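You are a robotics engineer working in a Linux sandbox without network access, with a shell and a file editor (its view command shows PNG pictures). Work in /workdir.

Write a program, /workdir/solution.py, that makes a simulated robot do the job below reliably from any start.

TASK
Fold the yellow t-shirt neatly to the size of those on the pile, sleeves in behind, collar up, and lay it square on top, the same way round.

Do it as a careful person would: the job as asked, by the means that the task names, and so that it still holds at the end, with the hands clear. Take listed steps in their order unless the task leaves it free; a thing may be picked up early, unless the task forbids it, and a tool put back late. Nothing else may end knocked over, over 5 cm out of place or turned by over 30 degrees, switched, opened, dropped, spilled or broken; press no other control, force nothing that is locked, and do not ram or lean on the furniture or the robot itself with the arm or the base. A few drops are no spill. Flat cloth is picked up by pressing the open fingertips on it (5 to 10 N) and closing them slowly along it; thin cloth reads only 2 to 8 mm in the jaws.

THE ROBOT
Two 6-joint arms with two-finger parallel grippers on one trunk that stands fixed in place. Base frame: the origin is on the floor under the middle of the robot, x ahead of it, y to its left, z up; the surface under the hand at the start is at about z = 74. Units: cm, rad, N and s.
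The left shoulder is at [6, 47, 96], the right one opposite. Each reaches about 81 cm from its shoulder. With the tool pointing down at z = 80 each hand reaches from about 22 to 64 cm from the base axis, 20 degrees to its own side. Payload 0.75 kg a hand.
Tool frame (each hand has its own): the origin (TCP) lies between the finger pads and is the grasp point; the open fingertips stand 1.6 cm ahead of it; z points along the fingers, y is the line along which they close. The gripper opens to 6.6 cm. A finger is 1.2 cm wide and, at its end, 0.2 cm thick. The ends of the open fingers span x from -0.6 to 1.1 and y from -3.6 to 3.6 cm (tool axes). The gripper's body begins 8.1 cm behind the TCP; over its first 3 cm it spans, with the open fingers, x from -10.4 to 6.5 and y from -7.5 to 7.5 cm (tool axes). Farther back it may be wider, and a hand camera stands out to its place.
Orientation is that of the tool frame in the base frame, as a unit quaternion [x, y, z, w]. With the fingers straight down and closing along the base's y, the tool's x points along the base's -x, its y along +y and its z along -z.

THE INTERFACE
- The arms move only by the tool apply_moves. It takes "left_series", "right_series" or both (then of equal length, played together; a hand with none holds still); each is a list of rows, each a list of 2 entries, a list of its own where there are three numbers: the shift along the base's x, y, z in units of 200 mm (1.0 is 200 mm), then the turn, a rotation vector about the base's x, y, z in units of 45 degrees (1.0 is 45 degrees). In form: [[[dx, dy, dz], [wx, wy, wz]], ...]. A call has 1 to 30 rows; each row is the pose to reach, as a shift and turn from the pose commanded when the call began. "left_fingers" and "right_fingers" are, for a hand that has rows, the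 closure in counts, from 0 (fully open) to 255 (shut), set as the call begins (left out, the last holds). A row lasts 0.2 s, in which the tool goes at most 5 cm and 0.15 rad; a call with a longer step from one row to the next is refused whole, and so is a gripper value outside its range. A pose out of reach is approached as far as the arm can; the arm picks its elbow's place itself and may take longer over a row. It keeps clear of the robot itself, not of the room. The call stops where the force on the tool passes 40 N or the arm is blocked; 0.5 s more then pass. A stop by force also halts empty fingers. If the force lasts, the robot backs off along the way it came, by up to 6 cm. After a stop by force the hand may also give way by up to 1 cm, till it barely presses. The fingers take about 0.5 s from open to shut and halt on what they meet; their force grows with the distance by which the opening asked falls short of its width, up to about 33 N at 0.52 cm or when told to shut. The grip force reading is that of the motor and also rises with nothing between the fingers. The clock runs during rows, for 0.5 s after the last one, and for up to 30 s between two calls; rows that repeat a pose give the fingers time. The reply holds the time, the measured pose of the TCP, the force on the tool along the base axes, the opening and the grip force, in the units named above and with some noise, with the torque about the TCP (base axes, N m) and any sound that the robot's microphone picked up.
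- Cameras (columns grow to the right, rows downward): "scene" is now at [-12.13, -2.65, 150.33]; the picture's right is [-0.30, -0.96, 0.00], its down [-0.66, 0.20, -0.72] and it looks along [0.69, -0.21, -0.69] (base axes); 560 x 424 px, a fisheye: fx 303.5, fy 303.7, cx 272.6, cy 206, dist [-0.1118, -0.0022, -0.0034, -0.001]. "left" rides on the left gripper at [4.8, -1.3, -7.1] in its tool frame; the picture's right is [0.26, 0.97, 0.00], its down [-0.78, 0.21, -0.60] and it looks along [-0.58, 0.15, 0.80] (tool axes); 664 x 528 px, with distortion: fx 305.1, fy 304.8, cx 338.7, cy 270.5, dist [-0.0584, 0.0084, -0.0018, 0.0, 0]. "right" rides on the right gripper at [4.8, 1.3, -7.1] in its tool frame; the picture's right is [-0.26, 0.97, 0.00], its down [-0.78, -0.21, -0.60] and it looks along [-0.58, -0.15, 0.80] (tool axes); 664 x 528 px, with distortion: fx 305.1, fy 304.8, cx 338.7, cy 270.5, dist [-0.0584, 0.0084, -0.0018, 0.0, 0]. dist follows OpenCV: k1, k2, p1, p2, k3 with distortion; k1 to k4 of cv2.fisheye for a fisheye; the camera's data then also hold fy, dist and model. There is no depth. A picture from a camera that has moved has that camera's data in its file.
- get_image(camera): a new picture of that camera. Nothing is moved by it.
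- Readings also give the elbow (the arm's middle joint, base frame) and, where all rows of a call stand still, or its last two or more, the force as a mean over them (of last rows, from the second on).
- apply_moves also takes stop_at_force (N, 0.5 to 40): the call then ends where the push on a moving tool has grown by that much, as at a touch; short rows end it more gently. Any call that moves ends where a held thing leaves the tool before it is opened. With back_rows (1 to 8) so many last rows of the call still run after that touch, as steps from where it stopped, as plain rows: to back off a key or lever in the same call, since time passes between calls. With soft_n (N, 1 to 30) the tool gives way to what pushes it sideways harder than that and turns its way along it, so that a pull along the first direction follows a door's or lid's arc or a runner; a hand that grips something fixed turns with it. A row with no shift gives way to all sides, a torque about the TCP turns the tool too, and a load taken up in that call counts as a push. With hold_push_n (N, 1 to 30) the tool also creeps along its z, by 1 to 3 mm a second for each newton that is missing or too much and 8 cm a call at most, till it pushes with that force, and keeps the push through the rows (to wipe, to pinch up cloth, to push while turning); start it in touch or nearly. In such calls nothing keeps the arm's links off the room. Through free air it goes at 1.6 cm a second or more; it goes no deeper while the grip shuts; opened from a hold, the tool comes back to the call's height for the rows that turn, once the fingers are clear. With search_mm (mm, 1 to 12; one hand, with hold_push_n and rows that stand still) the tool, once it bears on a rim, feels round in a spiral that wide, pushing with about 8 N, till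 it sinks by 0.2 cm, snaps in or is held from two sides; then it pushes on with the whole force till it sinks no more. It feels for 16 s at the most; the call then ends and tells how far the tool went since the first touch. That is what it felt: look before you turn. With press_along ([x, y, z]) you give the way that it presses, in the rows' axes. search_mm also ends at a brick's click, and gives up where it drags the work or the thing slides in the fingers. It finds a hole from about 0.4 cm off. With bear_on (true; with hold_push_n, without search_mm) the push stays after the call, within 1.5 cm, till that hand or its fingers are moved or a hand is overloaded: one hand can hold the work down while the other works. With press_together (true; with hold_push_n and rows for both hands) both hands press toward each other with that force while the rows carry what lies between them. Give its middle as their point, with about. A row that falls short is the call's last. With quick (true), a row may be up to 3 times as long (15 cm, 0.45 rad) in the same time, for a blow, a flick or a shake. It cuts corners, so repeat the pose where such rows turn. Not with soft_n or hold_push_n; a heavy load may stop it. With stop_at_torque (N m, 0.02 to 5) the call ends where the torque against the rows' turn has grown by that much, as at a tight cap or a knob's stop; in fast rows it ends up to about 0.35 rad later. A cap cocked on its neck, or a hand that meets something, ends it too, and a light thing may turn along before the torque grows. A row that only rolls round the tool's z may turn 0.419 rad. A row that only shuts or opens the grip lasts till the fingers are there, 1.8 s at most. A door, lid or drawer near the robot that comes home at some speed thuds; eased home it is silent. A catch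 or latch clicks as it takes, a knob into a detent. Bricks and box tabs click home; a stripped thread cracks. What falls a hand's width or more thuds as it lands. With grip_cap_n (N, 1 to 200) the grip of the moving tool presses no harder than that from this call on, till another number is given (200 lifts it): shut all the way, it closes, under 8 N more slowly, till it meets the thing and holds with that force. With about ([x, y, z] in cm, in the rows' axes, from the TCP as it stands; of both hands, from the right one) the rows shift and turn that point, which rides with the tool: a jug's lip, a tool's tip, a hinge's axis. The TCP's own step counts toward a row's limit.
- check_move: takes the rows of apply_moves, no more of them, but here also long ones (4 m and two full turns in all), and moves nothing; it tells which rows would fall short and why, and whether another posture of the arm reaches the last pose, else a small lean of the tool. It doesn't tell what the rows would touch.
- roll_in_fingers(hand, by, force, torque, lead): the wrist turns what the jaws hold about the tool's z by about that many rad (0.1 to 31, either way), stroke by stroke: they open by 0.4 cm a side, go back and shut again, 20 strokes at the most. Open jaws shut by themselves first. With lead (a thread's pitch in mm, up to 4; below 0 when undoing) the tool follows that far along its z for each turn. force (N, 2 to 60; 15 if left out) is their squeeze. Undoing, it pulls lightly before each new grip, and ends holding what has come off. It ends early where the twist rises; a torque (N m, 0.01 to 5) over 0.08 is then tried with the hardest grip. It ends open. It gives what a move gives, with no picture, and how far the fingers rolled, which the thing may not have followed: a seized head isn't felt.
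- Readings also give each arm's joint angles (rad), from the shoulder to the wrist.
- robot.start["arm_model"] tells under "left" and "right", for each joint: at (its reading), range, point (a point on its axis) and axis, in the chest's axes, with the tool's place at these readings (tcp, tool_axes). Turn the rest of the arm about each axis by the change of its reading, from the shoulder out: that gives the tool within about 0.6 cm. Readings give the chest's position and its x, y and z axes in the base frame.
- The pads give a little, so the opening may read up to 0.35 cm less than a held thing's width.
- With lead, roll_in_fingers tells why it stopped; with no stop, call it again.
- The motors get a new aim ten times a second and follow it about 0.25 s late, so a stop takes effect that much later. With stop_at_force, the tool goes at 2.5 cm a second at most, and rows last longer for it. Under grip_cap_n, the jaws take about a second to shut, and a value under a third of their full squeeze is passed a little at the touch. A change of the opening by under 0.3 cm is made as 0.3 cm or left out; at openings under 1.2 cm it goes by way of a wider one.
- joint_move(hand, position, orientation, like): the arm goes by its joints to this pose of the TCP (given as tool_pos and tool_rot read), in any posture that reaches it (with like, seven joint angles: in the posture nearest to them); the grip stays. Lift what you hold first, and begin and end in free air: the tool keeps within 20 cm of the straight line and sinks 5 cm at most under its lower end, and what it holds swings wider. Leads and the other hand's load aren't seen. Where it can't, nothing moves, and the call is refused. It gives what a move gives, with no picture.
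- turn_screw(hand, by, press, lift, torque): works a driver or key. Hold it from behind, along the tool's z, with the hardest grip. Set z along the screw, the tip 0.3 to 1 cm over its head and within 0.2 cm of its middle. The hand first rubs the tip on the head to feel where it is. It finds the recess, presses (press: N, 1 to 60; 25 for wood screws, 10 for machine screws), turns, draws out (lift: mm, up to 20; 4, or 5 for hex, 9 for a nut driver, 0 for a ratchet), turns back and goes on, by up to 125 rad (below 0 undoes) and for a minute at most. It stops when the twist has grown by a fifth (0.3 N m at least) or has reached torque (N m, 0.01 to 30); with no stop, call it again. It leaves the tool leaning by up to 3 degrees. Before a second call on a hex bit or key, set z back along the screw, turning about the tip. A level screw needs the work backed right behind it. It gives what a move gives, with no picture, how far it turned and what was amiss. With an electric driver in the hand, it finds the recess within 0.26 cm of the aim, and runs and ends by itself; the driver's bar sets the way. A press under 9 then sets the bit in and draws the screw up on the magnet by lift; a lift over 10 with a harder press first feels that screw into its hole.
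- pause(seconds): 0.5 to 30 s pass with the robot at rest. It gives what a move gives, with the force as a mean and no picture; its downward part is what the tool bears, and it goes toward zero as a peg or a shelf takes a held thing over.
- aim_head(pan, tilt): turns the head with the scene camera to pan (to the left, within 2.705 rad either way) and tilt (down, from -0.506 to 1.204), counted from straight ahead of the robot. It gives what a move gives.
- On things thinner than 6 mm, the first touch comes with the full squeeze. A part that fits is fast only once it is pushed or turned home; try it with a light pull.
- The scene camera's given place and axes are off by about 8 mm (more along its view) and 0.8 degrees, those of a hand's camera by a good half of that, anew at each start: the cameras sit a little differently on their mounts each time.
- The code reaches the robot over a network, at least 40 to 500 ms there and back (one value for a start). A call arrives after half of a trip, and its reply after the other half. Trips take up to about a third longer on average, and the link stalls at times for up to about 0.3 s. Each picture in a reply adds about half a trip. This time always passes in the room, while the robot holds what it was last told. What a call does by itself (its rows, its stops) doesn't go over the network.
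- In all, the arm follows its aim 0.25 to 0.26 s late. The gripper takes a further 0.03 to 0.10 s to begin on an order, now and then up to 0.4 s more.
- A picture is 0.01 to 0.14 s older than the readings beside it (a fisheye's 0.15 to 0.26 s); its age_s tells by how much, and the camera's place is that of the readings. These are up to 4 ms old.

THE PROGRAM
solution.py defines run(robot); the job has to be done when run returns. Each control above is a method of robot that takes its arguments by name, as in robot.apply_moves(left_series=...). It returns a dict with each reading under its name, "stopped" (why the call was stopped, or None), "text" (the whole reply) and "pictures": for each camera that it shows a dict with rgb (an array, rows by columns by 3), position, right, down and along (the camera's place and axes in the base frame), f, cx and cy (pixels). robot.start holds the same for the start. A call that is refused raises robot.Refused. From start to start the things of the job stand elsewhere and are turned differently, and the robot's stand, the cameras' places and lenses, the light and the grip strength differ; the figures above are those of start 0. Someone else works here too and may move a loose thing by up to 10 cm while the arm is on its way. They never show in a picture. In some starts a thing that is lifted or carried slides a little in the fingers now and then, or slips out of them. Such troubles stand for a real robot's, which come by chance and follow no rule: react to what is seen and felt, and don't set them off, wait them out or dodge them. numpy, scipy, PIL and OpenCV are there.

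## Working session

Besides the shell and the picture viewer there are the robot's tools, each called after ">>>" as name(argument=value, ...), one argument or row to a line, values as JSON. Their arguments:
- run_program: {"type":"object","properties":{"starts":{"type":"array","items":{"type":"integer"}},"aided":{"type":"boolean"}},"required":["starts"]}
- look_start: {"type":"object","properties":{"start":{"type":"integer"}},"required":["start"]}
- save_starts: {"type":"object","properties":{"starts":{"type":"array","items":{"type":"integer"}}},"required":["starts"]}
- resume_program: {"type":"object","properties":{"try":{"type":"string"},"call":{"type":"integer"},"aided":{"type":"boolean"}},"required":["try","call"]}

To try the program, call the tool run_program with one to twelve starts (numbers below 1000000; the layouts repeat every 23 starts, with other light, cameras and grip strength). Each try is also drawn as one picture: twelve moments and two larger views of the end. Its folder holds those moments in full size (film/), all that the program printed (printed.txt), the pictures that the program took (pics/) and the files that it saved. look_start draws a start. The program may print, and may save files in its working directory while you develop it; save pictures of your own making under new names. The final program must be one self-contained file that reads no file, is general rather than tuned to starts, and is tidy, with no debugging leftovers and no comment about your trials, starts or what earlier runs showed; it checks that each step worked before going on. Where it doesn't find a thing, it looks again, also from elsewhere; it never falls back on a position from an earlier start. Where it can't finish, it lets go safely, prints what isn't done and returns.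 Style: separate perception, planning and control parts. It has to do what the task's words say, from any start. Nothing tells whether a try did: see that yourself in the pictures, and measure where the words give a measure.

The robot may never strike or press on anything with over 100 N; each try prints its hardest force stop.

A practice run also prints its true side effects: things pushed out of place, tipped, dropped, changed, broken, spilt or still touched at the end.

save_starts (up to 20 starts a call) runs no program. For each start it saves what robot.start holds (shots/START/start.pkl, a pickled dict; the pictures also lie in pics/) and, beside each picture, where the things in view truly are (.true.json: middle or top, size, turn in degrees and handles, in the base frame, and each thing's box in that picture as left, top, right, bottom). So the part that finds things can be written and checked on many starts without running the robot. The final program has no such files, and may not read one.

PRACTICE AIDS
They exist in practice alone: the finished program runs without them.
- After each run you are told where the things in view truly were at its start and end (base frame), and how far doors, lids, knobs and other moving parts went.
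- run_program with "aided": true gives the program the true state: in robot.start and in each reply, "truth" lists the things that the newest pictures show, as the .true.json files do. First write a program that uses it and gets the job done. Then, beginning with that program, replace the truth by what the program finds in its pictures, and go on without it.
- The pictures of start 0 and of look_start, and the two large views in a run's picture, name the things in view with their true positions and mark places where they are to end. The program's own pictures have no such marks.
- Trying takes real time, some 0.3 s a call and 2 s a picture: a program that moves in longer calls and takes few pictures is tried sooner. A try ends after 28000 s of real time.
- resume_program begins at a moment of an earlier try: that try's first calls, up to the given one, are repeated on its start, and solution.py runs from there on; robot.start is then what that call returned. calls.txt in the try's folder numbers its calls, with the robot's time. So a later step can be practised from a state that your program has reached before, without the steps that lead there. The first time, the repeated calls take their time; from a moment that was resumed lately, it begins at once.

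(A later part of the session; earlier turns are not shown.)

View /workdir/m0.png

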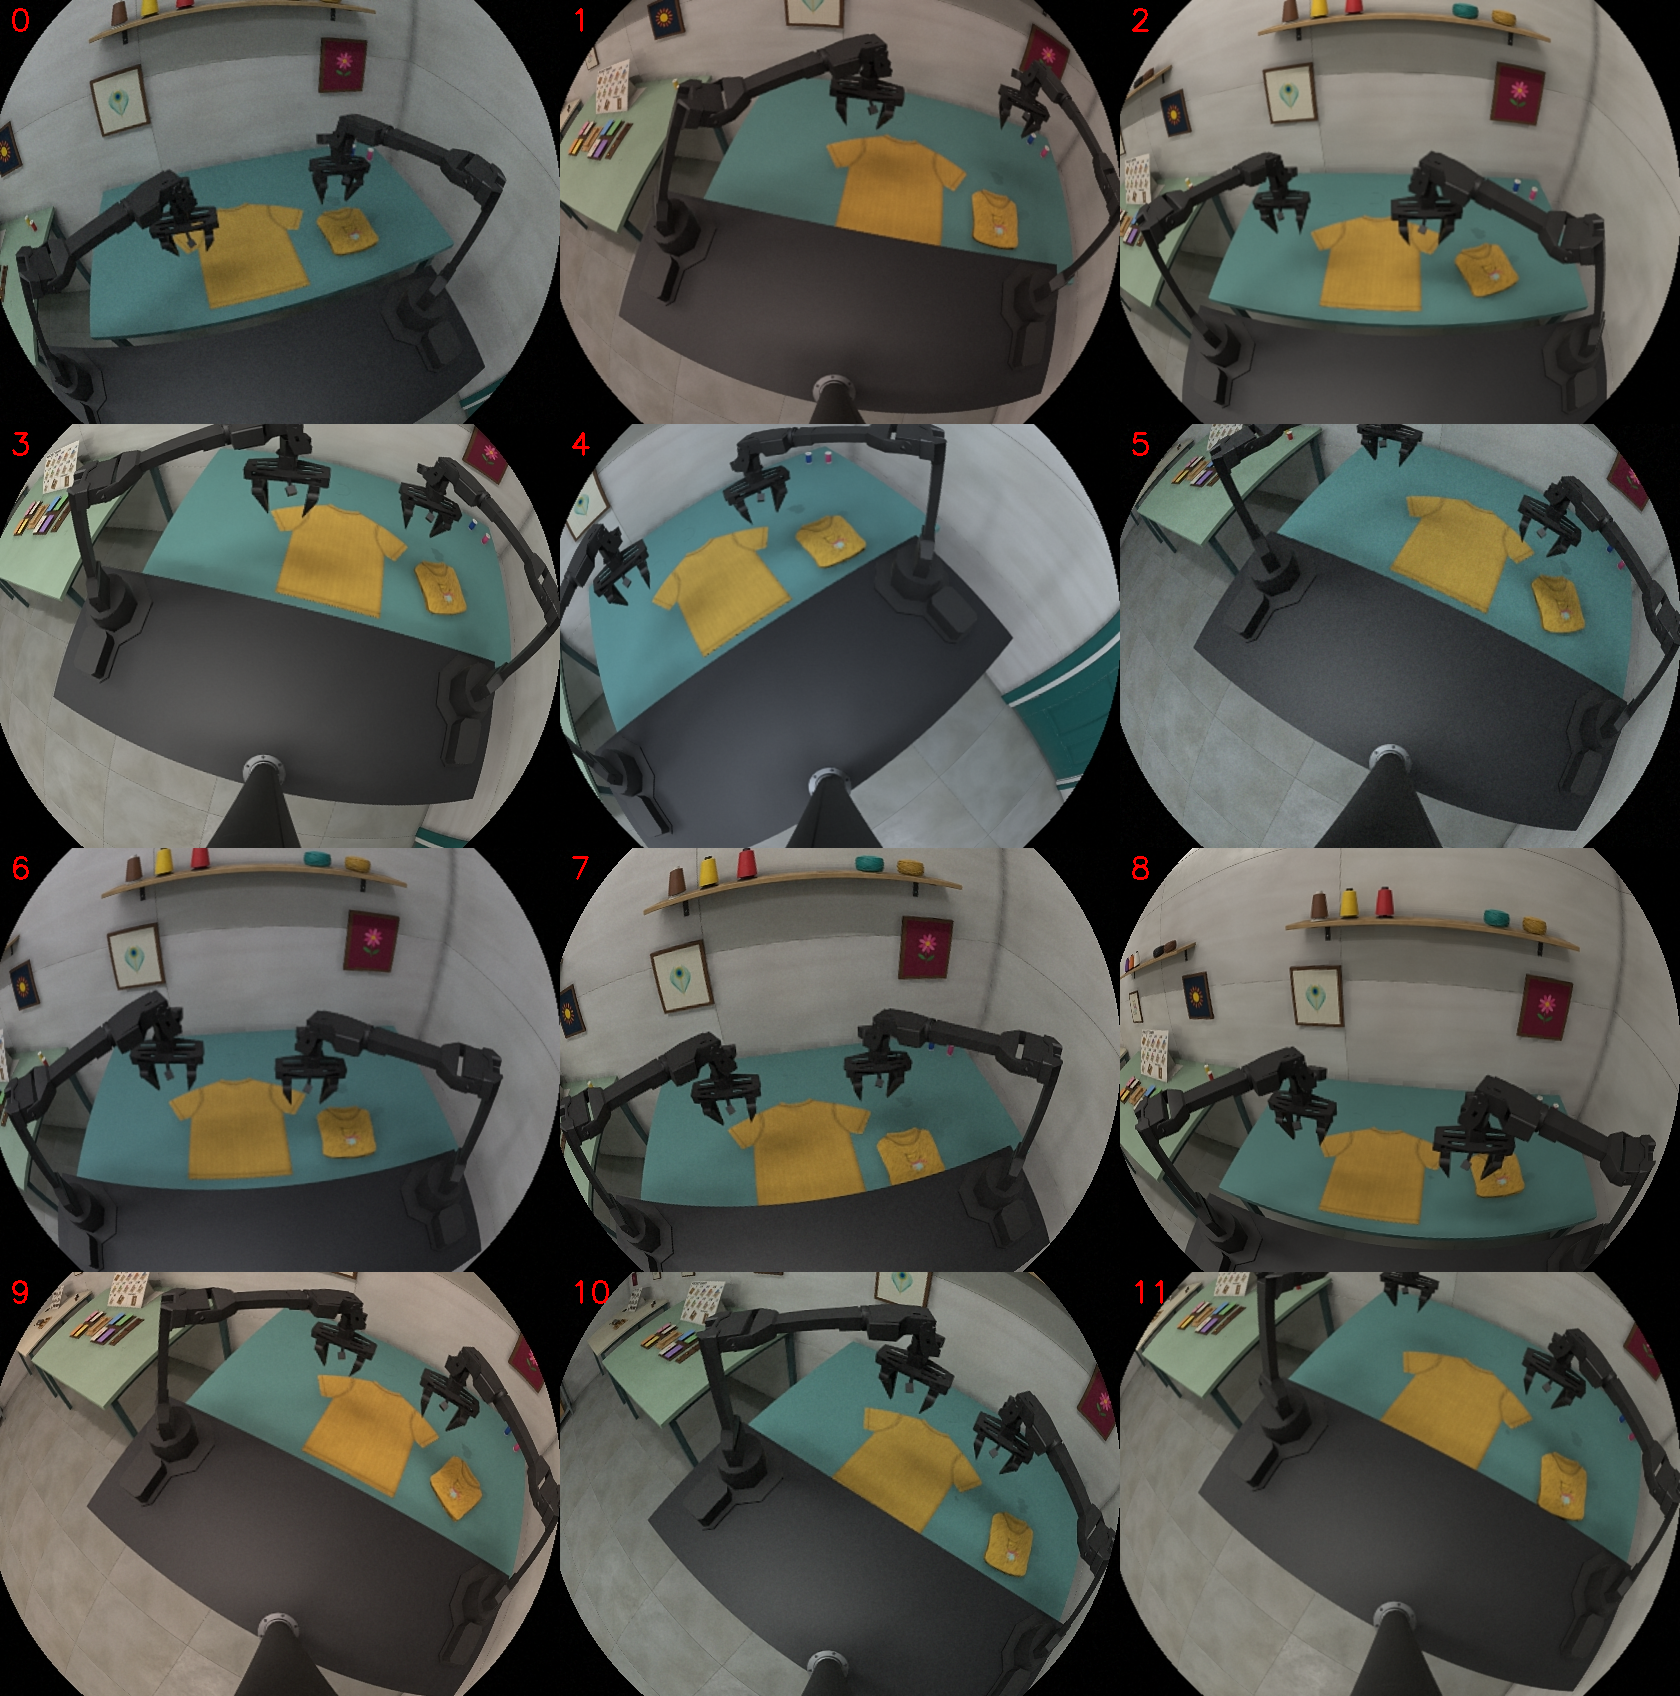

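View /workdir/m1.png

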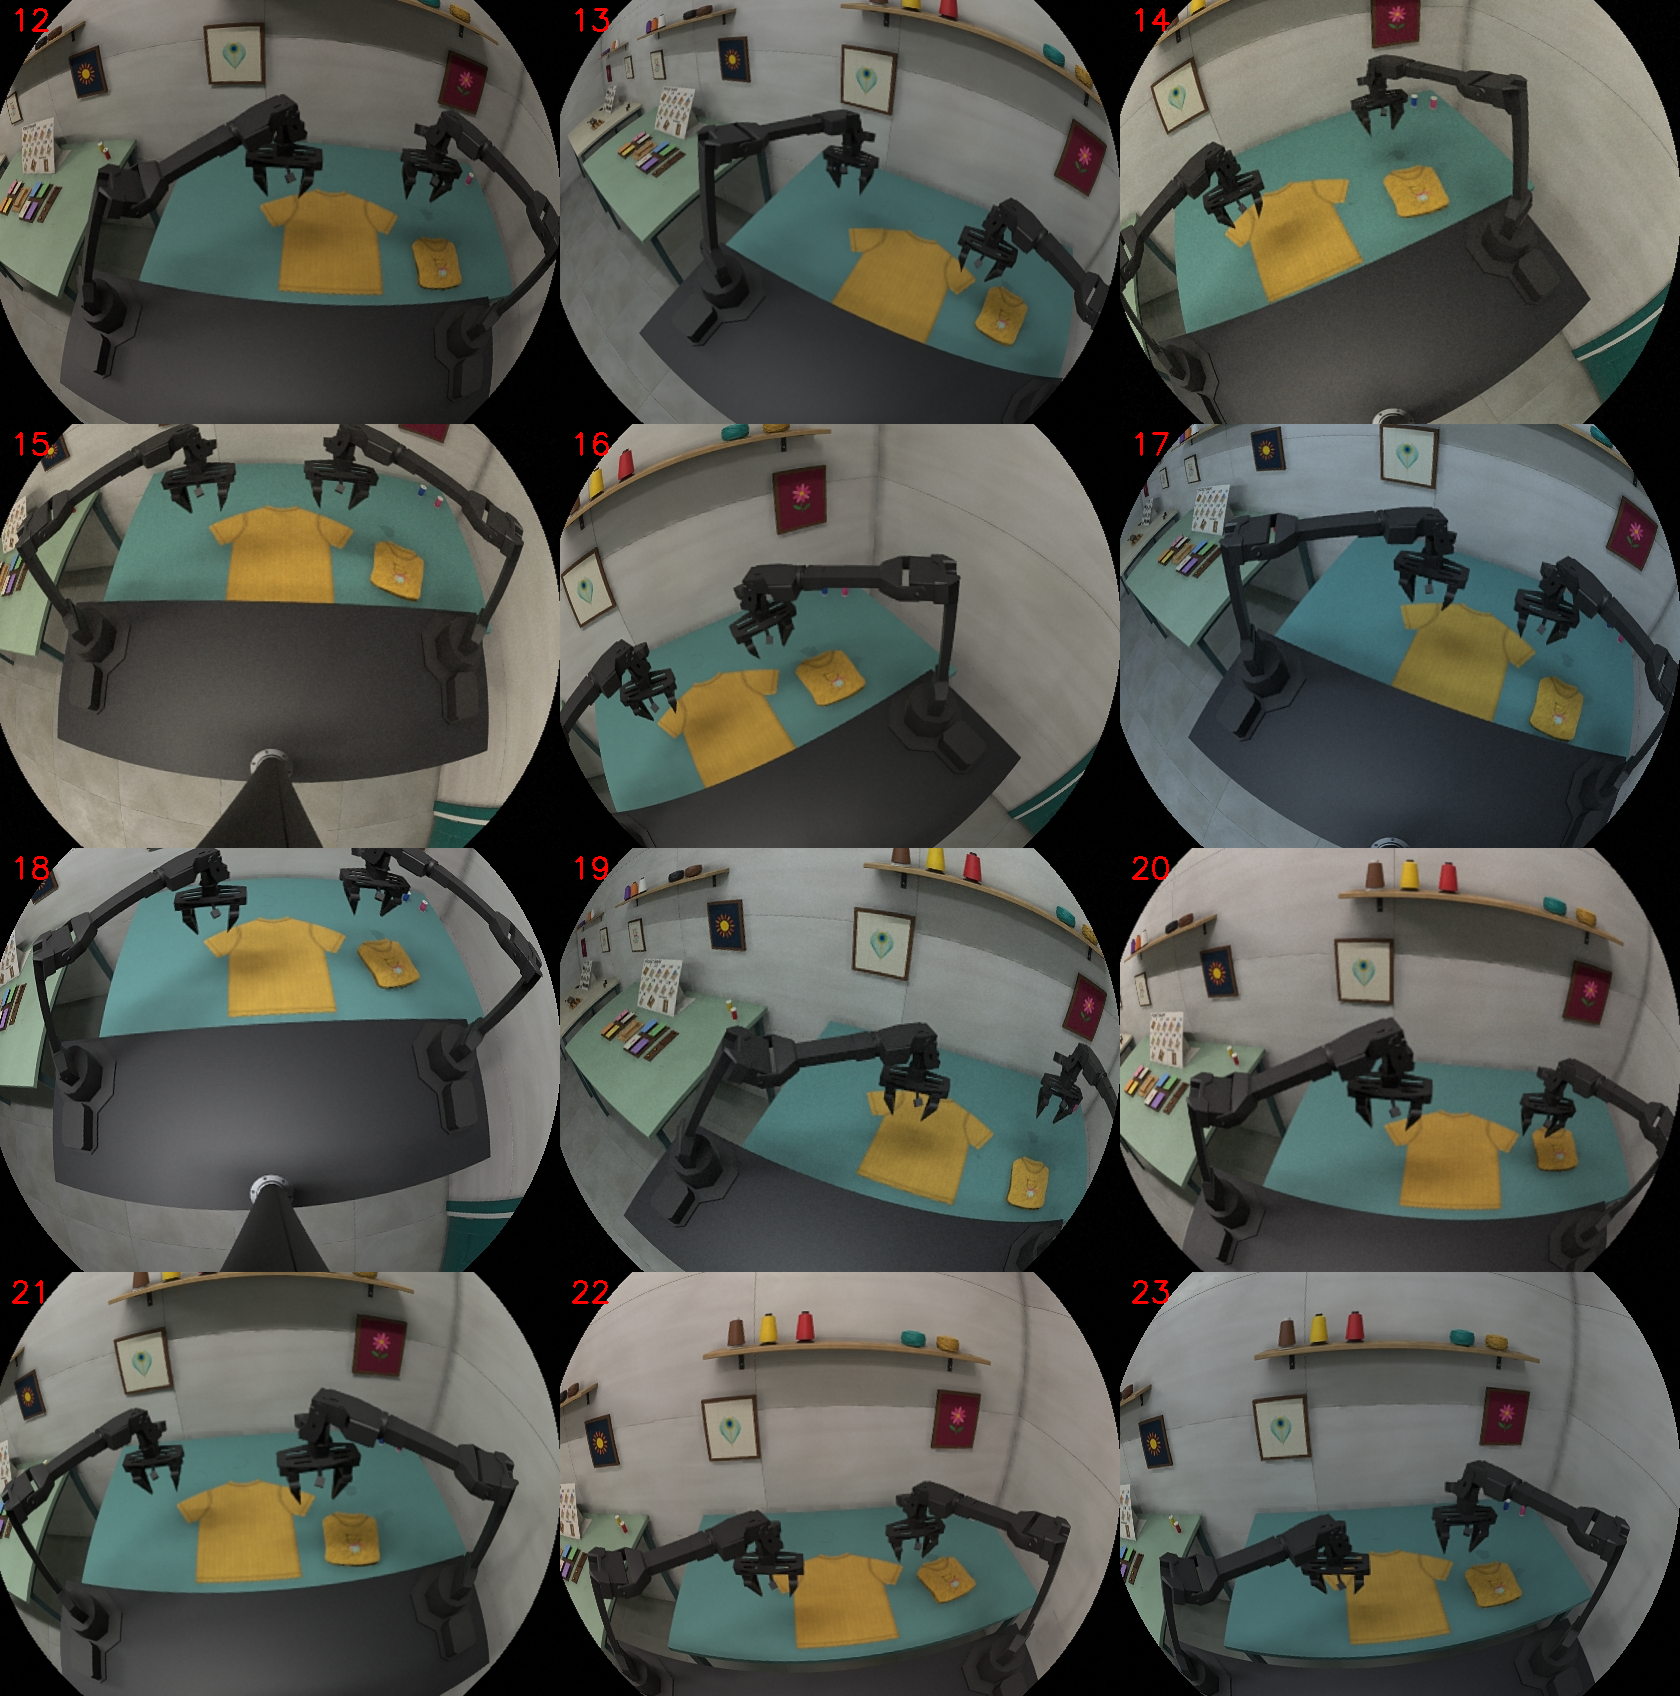

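```bash
mkdir -p /workdir/dev && cd /workdir/dev && cat > lib0.py <<'EOF'
import time, pickle
import numpy as np, cv2
from scipy.spatial.transform import Rotation as Rot

DOWN = Rot.from_quat([0, 1, 0, 0])
def ori(yaw=0.0, tilt=0.0, tilt_dir=0.0):
    """tool down, closing axis y turned by yaw; fingers lean towards tilt_dir (deg)"""
    a = np.radians(tilt_dir)
    lean = Rot.from_rotvec(np.radians(tilt) * np.array([np.sin(a), -np.cos(a), 0]))
    return lean * Rot.from_euler('z', yaw, degrees=True) * DOWN

class Bot:
    def __init__(s, robot):
        s.r = robot; s.last = robot.start
        s.cmd = {h: s.meas(h) for h in ('left', 'right')}
        s.n = 0
    def meas(s, h):
        return np.array(s.last[h + '_tool_pos'], float), Rot.from_quat(s.last[h + '_tool_rot'])
    def show(s, tag, hands=('left', 'right')):
        L = s.last
        for h in hands:
            p, q = s.meas(h)
            print(f"[{L['clock']:.1f}] {tag} {h} pos {p} err {np.round(p - s.cmd[h][0], 2)} rot {np.round(np.degrees((q * s.cmd[h][1].inv()).as_rotvec()), 1)} F {L[h + '_ft_force']} w {L[h + '_gripper_width']} gf {L[h + '_gripper_force']} stop {L['stopped']}")
    def call(s, paths, fingers=None, **kw):
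        args = dict(kw)
        for h, rows in paths.items():
            p0, q0 = s.cmd[h]
            args[h + '_series'] = [[list(map(float, (p - p0) / 20)), list(map(float, (q * q0.inv()).as_rotvec() / (np.pi / 4)))] for p, q in rows]
        for h, v in (fingers or {}).items():
            args[h + '_fingers'] = int(v)
        s.last = s.r.apply_moves(**args)
        for h, rows in paths.items():
            s.cmd[h] = rows[-1]
            if s.last['stopped'] or 'hold_push_n' in kw:
                s.cmd[h] = (s.meas(h)[0], rows[-1][1])
        return s.last
    def go(s, goals, step=4.0, fingers=None, extra=0, **kw):
        n = 1
        for h, (p, q) in goals.items():
            p0, q0 = s.cmd[h]
            n = max(n, int(np.ceil(np.linalg.norm(np.array(p) - p0) / step)), int(np.ceil((q * q0.inv()).magnitude() / 0.14)))
        paths = {}
        for h, (p, q) in goals.items():
            p0, q0 = s.cmd[h]; p = np.array(p, float); rv = (q * q0.inv()).as_rotvec()
            paths[h] = [(p0 + (p - p0) * k / n, Rot.from_rotvec(rv * k / n) * q0) for k in range(1, n + 1)]
            paths[h] += [paths[h][-1]] * extra
        return s.follow(paths, fingers, **kw)
    def follow(s, paths, fingers=None, **kw):
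        n = len(next(iter(paths.values())))
        for i in range(0, n, 30):
            s.call({h: r[i:i + 30] for h, r in paths.items()}, fingers, **kw)
            if s.last['stopped']: break
        return s.last
    def pic(s, cam, tag=''):
        r = s.r.get_image(camera=cam)
        s.n += 1
        pickle.dump({k: v for k, v in r.items()}, open(f'p{s.n:03d}_{cam}_{tag}.pkl', 'wb'))
        return r
EOF
cat > e1.py <<'EOF'
def run(robot):
    b = Bot(robot)
    print([a for a in dir(robot) if not a.startswith('_')])
    t = time.time()
    r = robot.aim_head(pan=0.0, tilt=0.9); print(r['text'], r.keys(), list(r['pictures']))
    b.go({'left': ([45, 25, 95], ori()), 'right': ([28, -30, 100], ori())}); b.show('view')
    print(b.last['text'], list(b.last.get('pictures', {})))
    r = b.pic('scene'); print(r['text'], r.keys())
    b.pic('right'); b.pic('left')
    b.go({'left': ([28.5, 15.5, 80], ori())}, fingers={'left': 100}); b.show('above', ['left'])
    b.pic('left')
    b.go({'left': ([28.5, 15.5, 77], ori())}); b.show('above', ['left'])
    b.go({'left': ([28.5, 15.5, 77], ori())}, extra=8, hold_push_n=7); b.show('press', ['left']); print(b.last['text'])
    b.pic('left')
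    for f in (140, 180, 220, 255):
        b.go({'left': b.cmd['left']}, extra=2, hold_push_n=7, fingers={'left': f}); b.show('close', ['left'])
    print(b.last['text'])
    b.pic('left')
    b.go({'left': ([28.5, 13.5, 82], ori())}, step=1.5); b.show('lift', ['left'])
    b.pic('left'); b.pic('scene'); b.pic('right')
    b.go({'left': ([30, 10, 92], ori())}, step=1.5); b.show('lift', ['left'])
    b.pic('left'); b.pic('scene'); b.pic('right')
    b.go({'left': ([28.5, 6, 77], ori())}, step=1.5); b.show('down', ['left'])
    b.go({'left': b.cmd['left']}, extra=2, fingers={'left': 100})
    b.go({'left': ([28.5, 10, 90], ori())}); b.show('up', ['left'])
    b.pic('left'); b.pic('scene')
    print(time.time() - t)
EOF
cat lib0.py e1.py > ../solution.py
```

```text
(no output)
```

>>> run_program(
  starts=[6],
  aided=true,
)

```text
start 6: the program ran to its end; ended at 39 s after 28 calls; force stops 0; side effects: none; picture: runs/004_start6/film.png
truly, at the start (base frame, cm): yellow t-shirt middle [45.6, 4.0, 74.2], its own corners (two of the hem, then the upper outer ends) [[25.1, -11.1, 74.2], [25.1, 19.1, 74.3], [55.7, 27.0, 74.3], [55.7, -19.0, 74.3]], the middle of its top edge [63.6, 4.0, 74.2], 100% lying open; folded yellow t-shirt middle [36.8, -29.3, 77.0], turned -95.0 degrees; folded yellow t-shirt middle [37.2, -30.0, 75.0], turned -98.0 degrees
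truly, at the end (base frame, cm): yellow t-shirt middle [43.0, 4.2, 74.5], its own corners (two of the hem, then the upper outer ends) [[22.3, -6.5, 74.2], [25.1, 11.2, 75.6], [47.6, 24.5, 74.2], [52.4, -17.4, 74.3]], the middle of its top edge [61.3, 5.3, 74.2], 83% lying open; folded yellow t-shirt middle [36.8, -29.3, 77.0], turned -95.0 degrees; folded yellow t-shirt middle [37.2, -30.0, 75.0], turned -98.0 degrees
0.644, 0.948]
left_elbow: [17.5, 31.01, 119.4]
right_tool_pos: [28.04, -30.05, 100.12]
right_tool_rot: [0.001, 1.0, -0.002, -0.002]
right_ft_force: [2.8, 1.9, -1.4]
right_mean force: [2.25, 2.34, 0.19]
right_moment: [-0.05, 0.03, -0.03]
right_gripper_width: 6.59
right_gripper_force: 0.0
right_joint angles: [0.654, -0.241, 0.0, 2.028, 0.002, 1.361, 0.656]
right_elbow: [4.91, -47.81, 126.59]
left joints allow a turn about the tool's z of: [4.014, -2.094]
chest position: [-0.02, -0.0, 96.0]
chest axes: [[1.0, 0.0, 0.0002], [0.0, 1.0, 0.0], [-0.0002, 0.0, 1.0]]
head pan, tilt: [0.0, 0.899]
[14.9] close left pos [28.65 15.4  75.91] err [0. 0. 0.] rot [-1.3 -1.   0.3] F [0.3, -1.4, 8.9] w 2.98 gf 0.8 stop None
[17.4] close left pos [28.62 15.47 75.92] err [0. 0. 0.] rot [-1.1 -0.9 -0.1] F [1.5, -0.6, 9.8] w 2.0 gf 0.1 stop None
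[19.6] close left pos [28.64 15.47 75.92] err [0. 0. 0.] rot [-1.  -1.   0.2] F [0.0, -0.5, 10.2] w 0.85 gf 2.5 stop None
[21.7] close left pos [28.58 15.52 75.93] err [0. 0. 0.] rot [-0.9 -0.9  0.2] F [1.9, -1.8, 10.8] w 0.3 gf 31.0 stop None
clock: 21.7
left_tool_pos: [28.58, 15.52, 75.93]
left_tool_rot: [-0.002, 1.0, -0.008, 0.008]
left_ft_force: [1.9, -1.8, 10.8]
left_mean force: [1.27, -0.91, 10.18]
left_moment: [0.15, 0.14, 0.03]
left_gripper_width: 0.3
left_gripper_force: 31.0
left_joint angles: [0.949, 0.504, 0.0, 1.969, -0.003, 0.649, 0.956]
left_elbow: [17.5, 31.01, 119.4]
right_tool_pos: [28.01, -30.08, 100.17]
right_tool_rot: [0.002, 1.0, -0.001, -0.002]
right_ft_force: [1.5, 1.9, -0.4]
right_mean force: [1.86, 1.83, -0.3]
right_moment: [-0.04, -0.02, -0.01]
right_gripper_width: 6.59
right_gripper_force: 0.1
right_joint angles: [0.654, -0.244, 0.0, 2.03, 0.002, 1.361, 0.656]
right_elbow: [4.81, -47.92, 126.6]
left joints allow a turn about the tool's z of: [4.014, -2.094]
chest position: [-0.02, -0.0, 96.0]
chest axes: [[1.0, 0.0, 0.0001], [0.0, 1.0, 0.0], [-0.0001, 0.0, 1.0]]
head pan, tilt: [0.0, 0.899]
[24.3] lift left pos [28.08 14.44 79.94] err [-0.42  0.94 -2.06] rot [1.4 0.6 0.3] F [-0.6, 1.9, -2.4] w 0.3 gf 30.9 stop None
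[28.9] lift left pos [29.8  10.47 89.67] err [-0.2   0.47 -2.33] rot [1.5 0.7 0.2] F [-0.3, -0.2, -3.7] w 0.3 gf 31.2 stop None
[34.0] down left pos [28.35  6.77 76.39] err [-0.15  0.77 -0.61] rot [ 0.  -0.3  0.5] F [-1.6, 5.8, 4.5] w 0.3 gf 30.4 stop None
[37.5] up left pos [28.29 10.02 88.08] err [-0.21  0.02 -1.92] rot [ 0.7  0.1 -0.2] F [2.9, -5.5, -0.9] w 4.02 gf 0.1 stop None
218.26030087471008
```

```bash
cd /workdir/runs/004_start6; ls . pics film; cat calls.txt; grep -v '^left_\|^right_\|^chest\|^head' printed.txt | cut -c1-700
```

```text
.:
calls.txt
film
film.png
p001_scene_.pkl
p002_right_.pkl
p003_left_.pkl
p004_left_.pkl
p005_left_.pkl
p006_left_.pkl
p007_left_.pkl
p008_scene_.pkl
p009_right_.pkl
p010_left_.pkl
p011_scene_.pkl
p012_right_.pkl
p013_left_.pkl
p014_scene_.pkl
pics
printed.txt
solution.py

film:
00_0s.png
01_4s.png
02_10s.png
03_10s.png
04_15s.png
05_22s.png
06_25s.png
07_30s.png
08_36s.png
09_36s.png
10_39s.png
11_39s.png

pics:
000_left.json
000_left.png
000_right.json
000_right.png
000_scene.json
000_scene.png
003_scene.json
003_scene.png
004_right.json
004_right.png
005_left.json
005_left.png
007_left.json
007_left.png
011_left.json
011_left.png
018_left.json
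018_left.png
020_left.json
020_left.png
021_scene.json
021_scene.png
022_right.json
022_right.png
024_left.json
024_left.png
025_scene.json
025_scene.png
026_right.json
026_right.png
031_left.json
031_left.png
032_scene.json
032_scene.png
1 1.4 s aim_head
2 3.5 s apply_moves
3 4.0 s get_image
4 4.6 s get_image
5 5.3 s get_image
6 7.9 s apply_moves
7 8.4 s get_image
8 9.8 s apply_moves
9 12.5 s apply_moves
10 13.0 s get_image
11 14.9 s apply_moves
12 17.4 s apply_moves
13 19.6 s apply_moves
14 21.7 s apply_moves
15 22.1 s get_image
16 24.3 s apply_moves
17 24.8 s get_image
18 25.4 s get_image
19 26.1 s get_image
20 28.9 s apply_moves
21 29.3 s get_image
22 30.0 s get_image
23 30.6 s get_image
24 34.0 s apply_moves
25 35.7 s apply_moves
26 37.5 s apply_moves
27 38.0 s get_image
28 38.7 s get_image
['Refused', 'start']
clock: 1.4
[3.5] view left pos [44.66 25.14 95.69] err [-0.34  0.14  0.69] rot [-0.3 -0.2  0.1] F [-2.8, 1.1, 0.6] w 6.59 gf 0.0 stop None
[3.5] view right pos [ 28.13 -29.89 100.18] err [0.13 0.11 0.18] rot [-0.2  0.2  0. ] F [3.8, 2.6, 1.0] w 6.59 gf 0.0 stop None
clock: 3.5
left joints allow a turn about the tool's z of: [3.491, -2.443]
right joints allow a turn about the tool's z of: [2.269, -3.665]
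taken dict_keys(['stopped', 'text', 'taken', 'truth', 'pictures'])
[7.9] above left pos [28.74 15.63 80.98] err [0.24 0.13 0.98] rot [-0.8 -0.5  0.2] F [0.9, -1.4, 2.4] w 4.0 gf 0.0 stop None
[9.8] above left pos [28.57 15.65 77.92] err [0.07 0.15 0.92] rot [-0.8 -0.5  0.2] F [0.8, -1.0, 2.3] w 4.0 gf 0.1 stop None
[12.5] press left pos [28.68 15.47 75.89] err [0. 0. 0.] rot [-1.1 -0.8  0.2] F [-1.1, 3.1, 15.9] w 3.95 gf 0.0 stop None
clock: 12.5
left joints allow a turn about the tool's z of: [4.014, -2.094]
[14.9] close left pos [28.65 15.4  75.91] err [0. 0. 0.] rot [-1.3 -1.   0.3] F [0.3, -1.4, 8.9] w 2.98 gf 0.8 stop None
[17.4] close left pos [28.62 15.47 75.92] err [0. 0. 0.] rot [-1.1 -0.9 -0.1] F [1.5, -0.6, 9.8] w 2.0 gf 0.1 stop None
[19.6] close left pos [28.64 15.47 75.92] err [0. 0. 0.] rot [-1.  -1.   0.2] F [0.0, -0.5, 10.2] w 0.85 gf 2.5 stop None
[21.7] close left pos [28.58 15.52 75.93] err [0. 0. 0.] rot [-0.9 -0.9  0.2] F [1.9, -1.8, 10.8] w 0.3 gf 31.0 stop None
clock: 21.7
left joints allow a turn about the tool's z of: [4.014, -2.094]
[24.3] lift left pos [28.08 14.44 79.94] err [-0.42  0.94 -2.06] rot [1.4 0.6 0.3] F [-0.6, 1.9, -2.4] w 0.3 gf 30.9 stop None
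[28.9] lift left pos [29.8  10.47 89.67] err [-0.2   0.47 -2.33] rot [1.5 0.7 0.2] F [-0.3, -0.2, -3.7] w 0.3 gf 31.2 stop None
[34.0] down left pos [28.35  6.77 76.39] err [-0.15  0.77 -0.61] rot [ 0.  -0.3  0.5] F [-1.6, 5.8, 4.5] w 0.3 gf 30.4 stop None
[37.5] up left pos [28.29 10.02 88.08] err [-0.21  0.02 -1.92] rot [ 0.7  0.1 -0.2] F [2.9, -5.5, -0.9] w 4.02 gf 0.1 stop None
218.26030087471008
```

View /workdir/runs/004_start6/film.png

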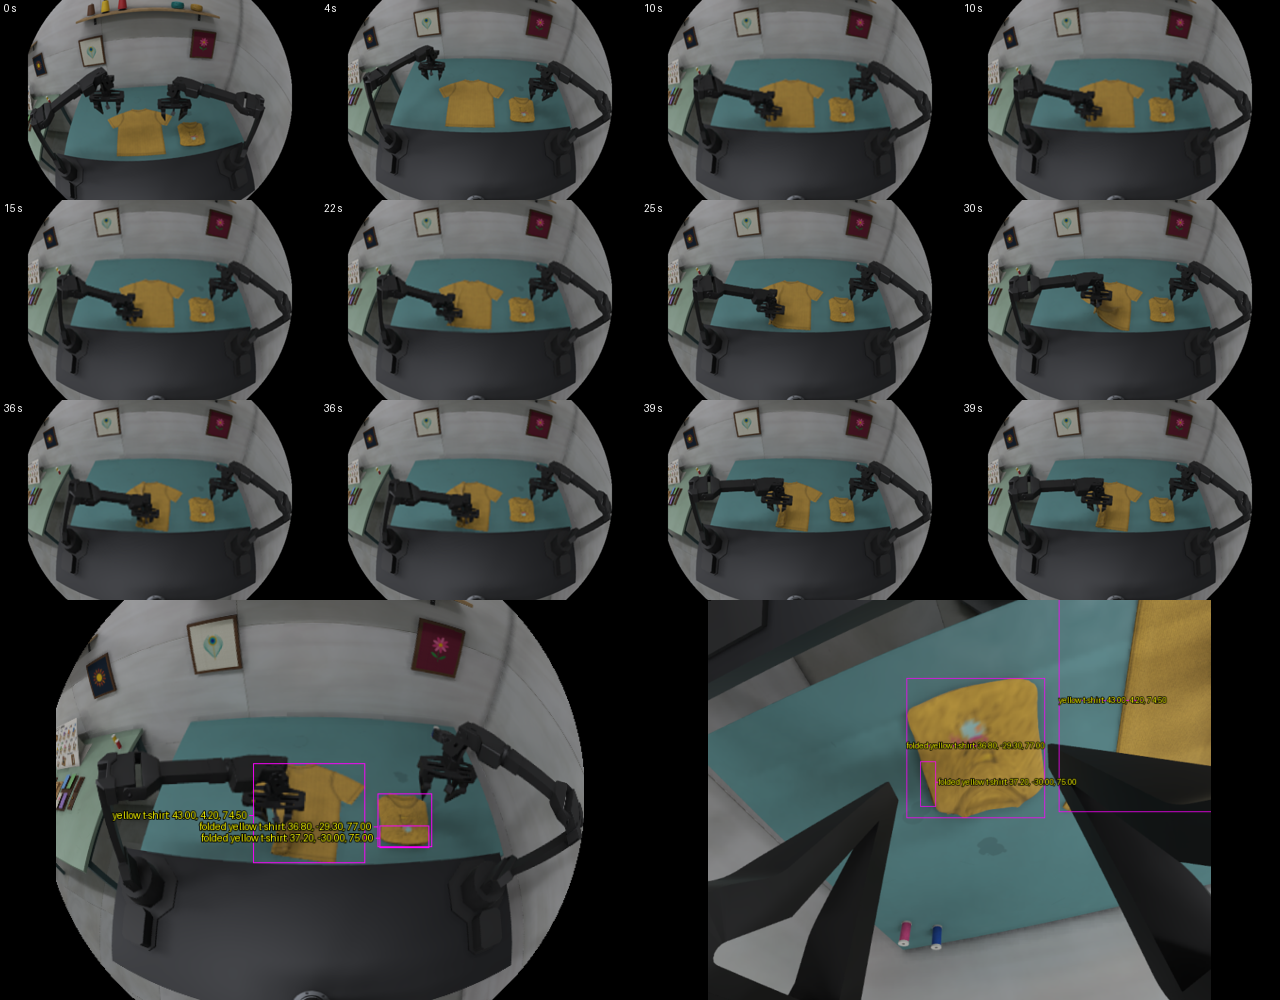

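```bash
cd /workdir/dev; cat > mont.py <<'EOF'
import sys, cv2, numpy as np, glob, os
def mont(files, out, cols=3, w=560):
    ims=[]
    for f in files:
        im=cv2.imread(f); h=int(w*0.795)
        s=min(w/im.shape[1],h/im.shape[0]); im=cv2.resize(im,None,fx=s,fy=s,interpolation=cv2.INTER_AREA)
        c=np.zeros((h,w,3),np.uint8); c[:im.shape[0],:im.shape[1]]=im
        cv2.putText(c,os.path.basename(f)[:-4],(5,18),0,0.6,(0,0,255),2); ims.append(c)
    while len(ims)%cols: ims.append(np.zeros_like(ims[0]))
    cv2.imwrite(out,np.vstack([np.hstack(ims[i:i+cols]) for i in range(0,len(ims),cols)]))
if __name__=='__main__':
    mont(sys.argv[3:], '/workdir/m.png', int(sys.argv[1]), int(sys.argv[2]))
EOF
cd ../runs/004_start6/pics; python3 /workdir/dev/mont.py 3 600 004_right.png 005_left.png 007_left.png 011_left.png 018_left.png 020_left.png 024_left.png 031_left.png 025_scene.png
```

```text
(no output)
```

View /workdir/m.png

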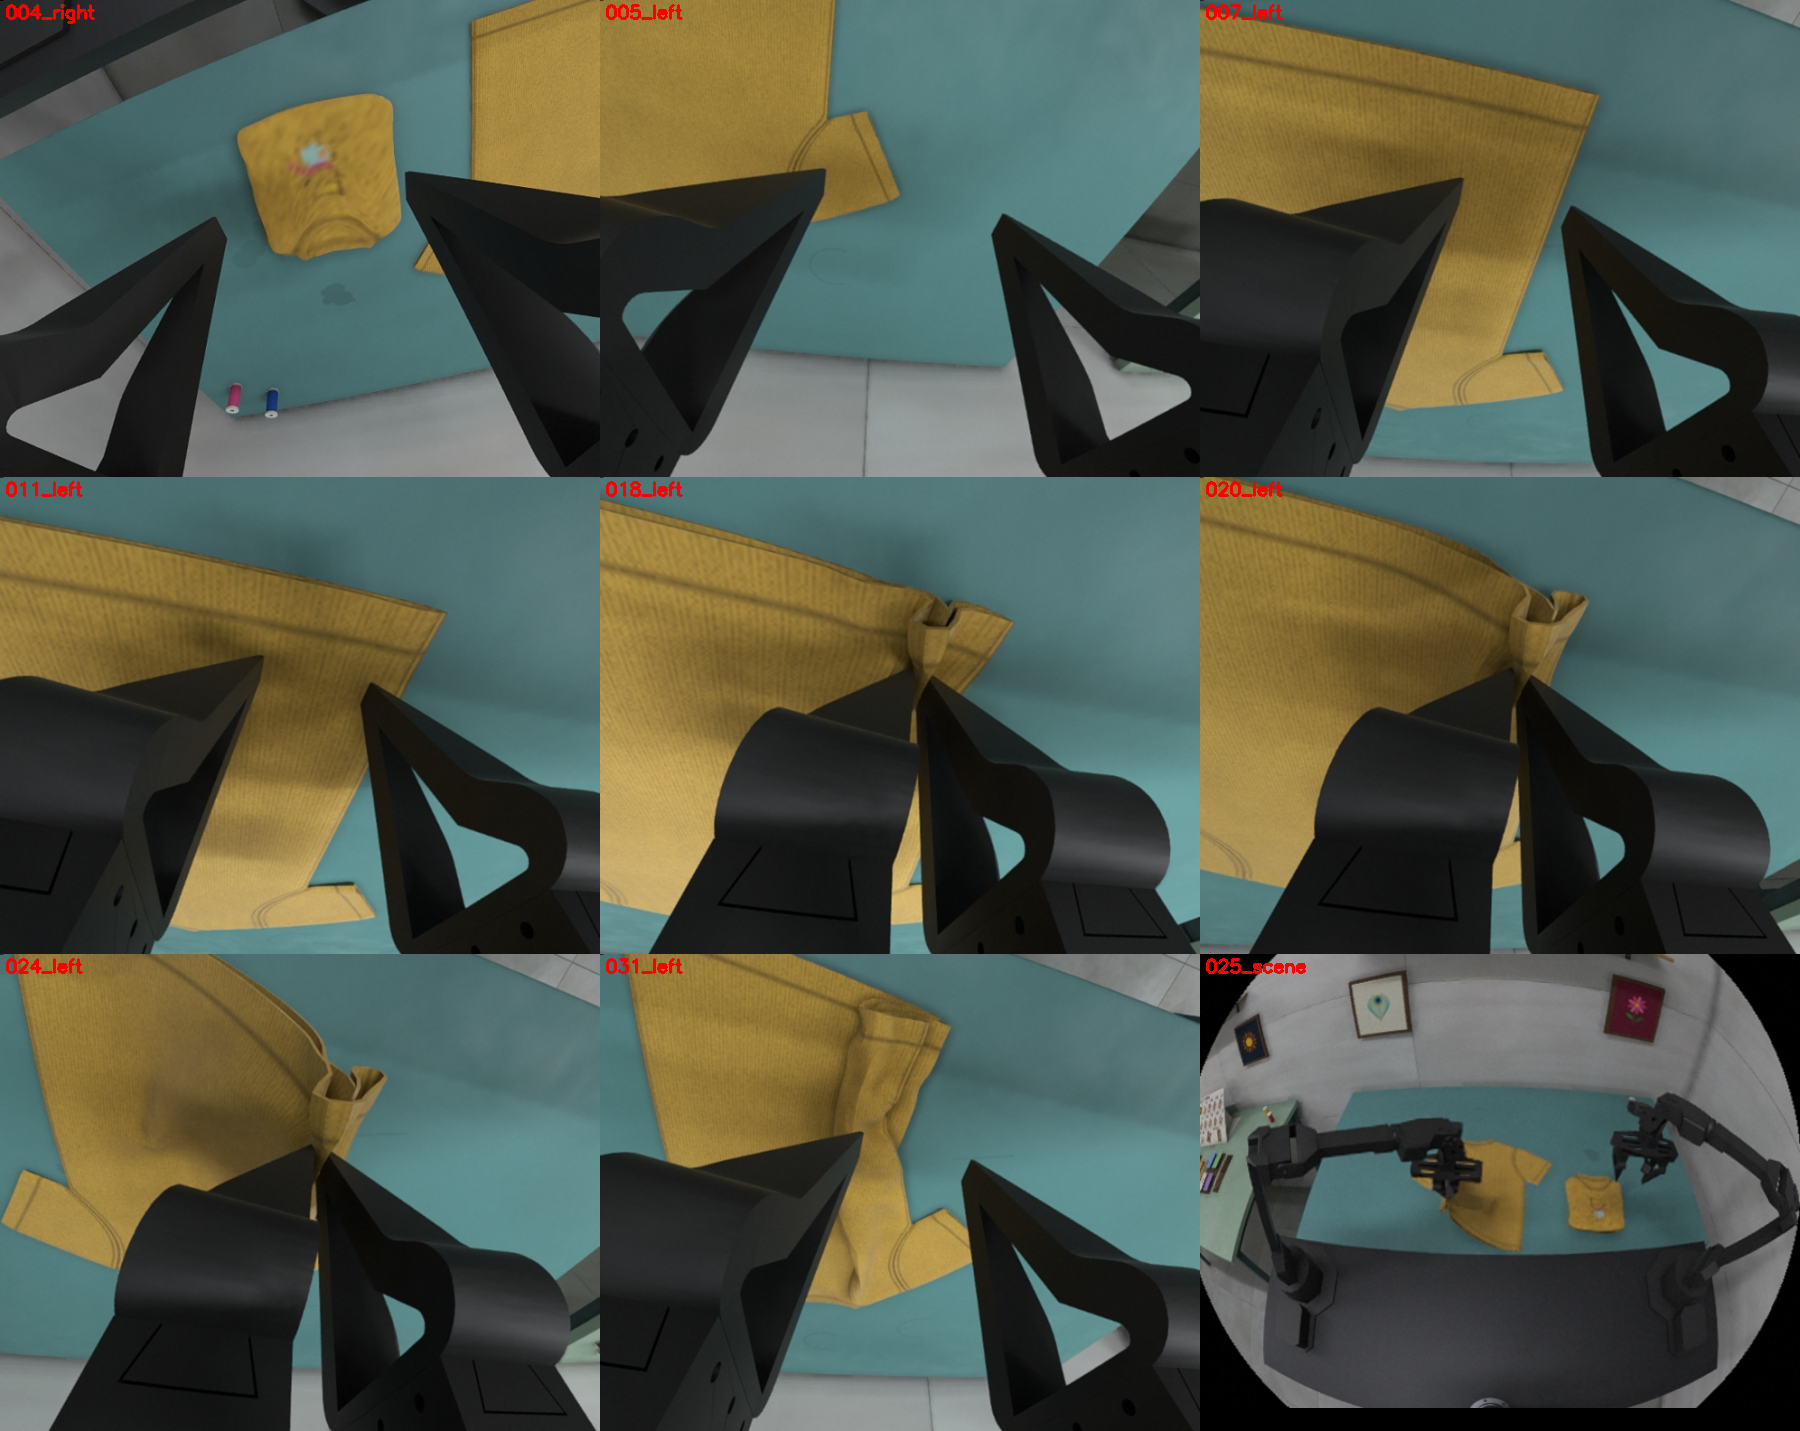

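```bash
cd /workdir/dev; cat > cam.py <<'EOF'
import numpy as np, cv2, json, pickle
def load(png):
    d=json.load(open(png[:-4]+'.json')); d={k:(np.array(v) if isinstance(v,list) else v) for k,v in d.items()}
    d['rgb']=cv2.imread(png)[:,:,::-1].copy(); return d
def project(c,P):
    P=np.asarray(P,float); D=P-c['position']
    x,y,z=D@c['right'],D@c['down'],D@c['along']
    k=c['dist']
    if c['model']=='fisheye':
        r=np.hypot(x,y)+1e-9; t=np.arctan2(r,z); td=t*(1+k[0]*t**2+k[1]*t**4+k[2]*t**6+k[3]*t**8)
        a,b=x/r*td,y/r*td; ok=t<1.2
    else:
        ok=z>0.5; z=np.where(ok,z,1); x=x/z;y=y/z; r2=x*x+y*y; ok&=r2<3.0
        g=1+k[0]*r2+k[1]*r2**2+k[4]*r2**3
        a=x*g+2*k[2]*x*y+k[3]*(r2+2*x*x); b=y*g+k[2]*(r2+2*y*y)+2*k[3]*x*y
    uv=np.stack([c['f']*a+c['cx'],c['fy']*b+c['cy']],-1); uv[~ok]=-1e4
    return uv
def ray(c,uv):
    uv=np.asarray(uv,float).reshape(-1,1,2); K=np.array([[c['f'],0,c['cx']],[0,c['fy'],c['cy']],[0,0,1]])
    n=(cv2.fisheye.undistortPoints(uv,K,np.array(c['dist'],float)) if c['model']=='fisheye' else cv2.undistortPoints(uv,K,np.array(c['dist'],float))).reshape(-1,2)
    return n[:,:1]*c['right']+n[:,1:]*c['down']+c['along']
def onplane(c,uv,z):
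    d=ray(c,uv); return c['position']+d*((z-c['position'][2])/d[:,2:])
def ortho(c,z=74.3,xr=(10,80),yr=(-62,48),s=10,grid=True):
    xs=np.arange(xr[1],xr[0],-1/s); ys=np.arange(yr[1],yr[0],-1/s)
    X,Y=np.meshgrid(xs,ys,indexing='ij'); uv=project(c,np.stack([X,Y,np.full_like(X,z)],-1)).astype(np.float32)
    im=cv2.remap(c['rgb'][:,:,::-1].copy(),uv[...,0],uv[...,1],cv2.INTER_CUBIC)
    if grid:
        for x in range(int(np.ceil(xr[0]/5)*5),int(xr[1])+1,5):
            for y in range(int(np.ceil(yr[0]/5)*5),int(yr[1])+1,5):
                cv2.circle(im,(int(round((yr[1]-y)*s)),int(round((xr[1]-x)*s))),1,(255,255,255),-1)
            if x%10==0: cv2.putText(im,str(x),(2,int((xr[1]-x)*s)+4),0,0.4,(255,255,255),1)
        for y in range(int(np.ceil(yr[0]/10)*10),int(yr[1])+1,10): cv2.putText(im,str(y),(int((yr[1]-y)*s)-8,12),0,0.4,(255,255,255),1)
    return im
EOF
python3 -c "
from cam import *
R='/workdir/runs/004_start6/pics/'
ims=[]
for n in ['003_scene','004_right','005_left','007_left']:
    c=load(R+n+'.png'); im=ortho(c,s=8)
    for x,y in [[25.1, -11.1], [25.1, 19.1], [55.7, 27.0], [55.7, -19.0],[63.6,4]]:
        cv2.drawMarker(im,(int((48-y)*8),int((80-x)*8)),(0,0,255),cv2.MARKER_CROSS,10)
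    ims.append(im)
cv2.imwrite('../m.png',np.vstack([np.hstack(ims[:2]),np.hstack(ims[2:])]))
"
```

```text
(no output)
```

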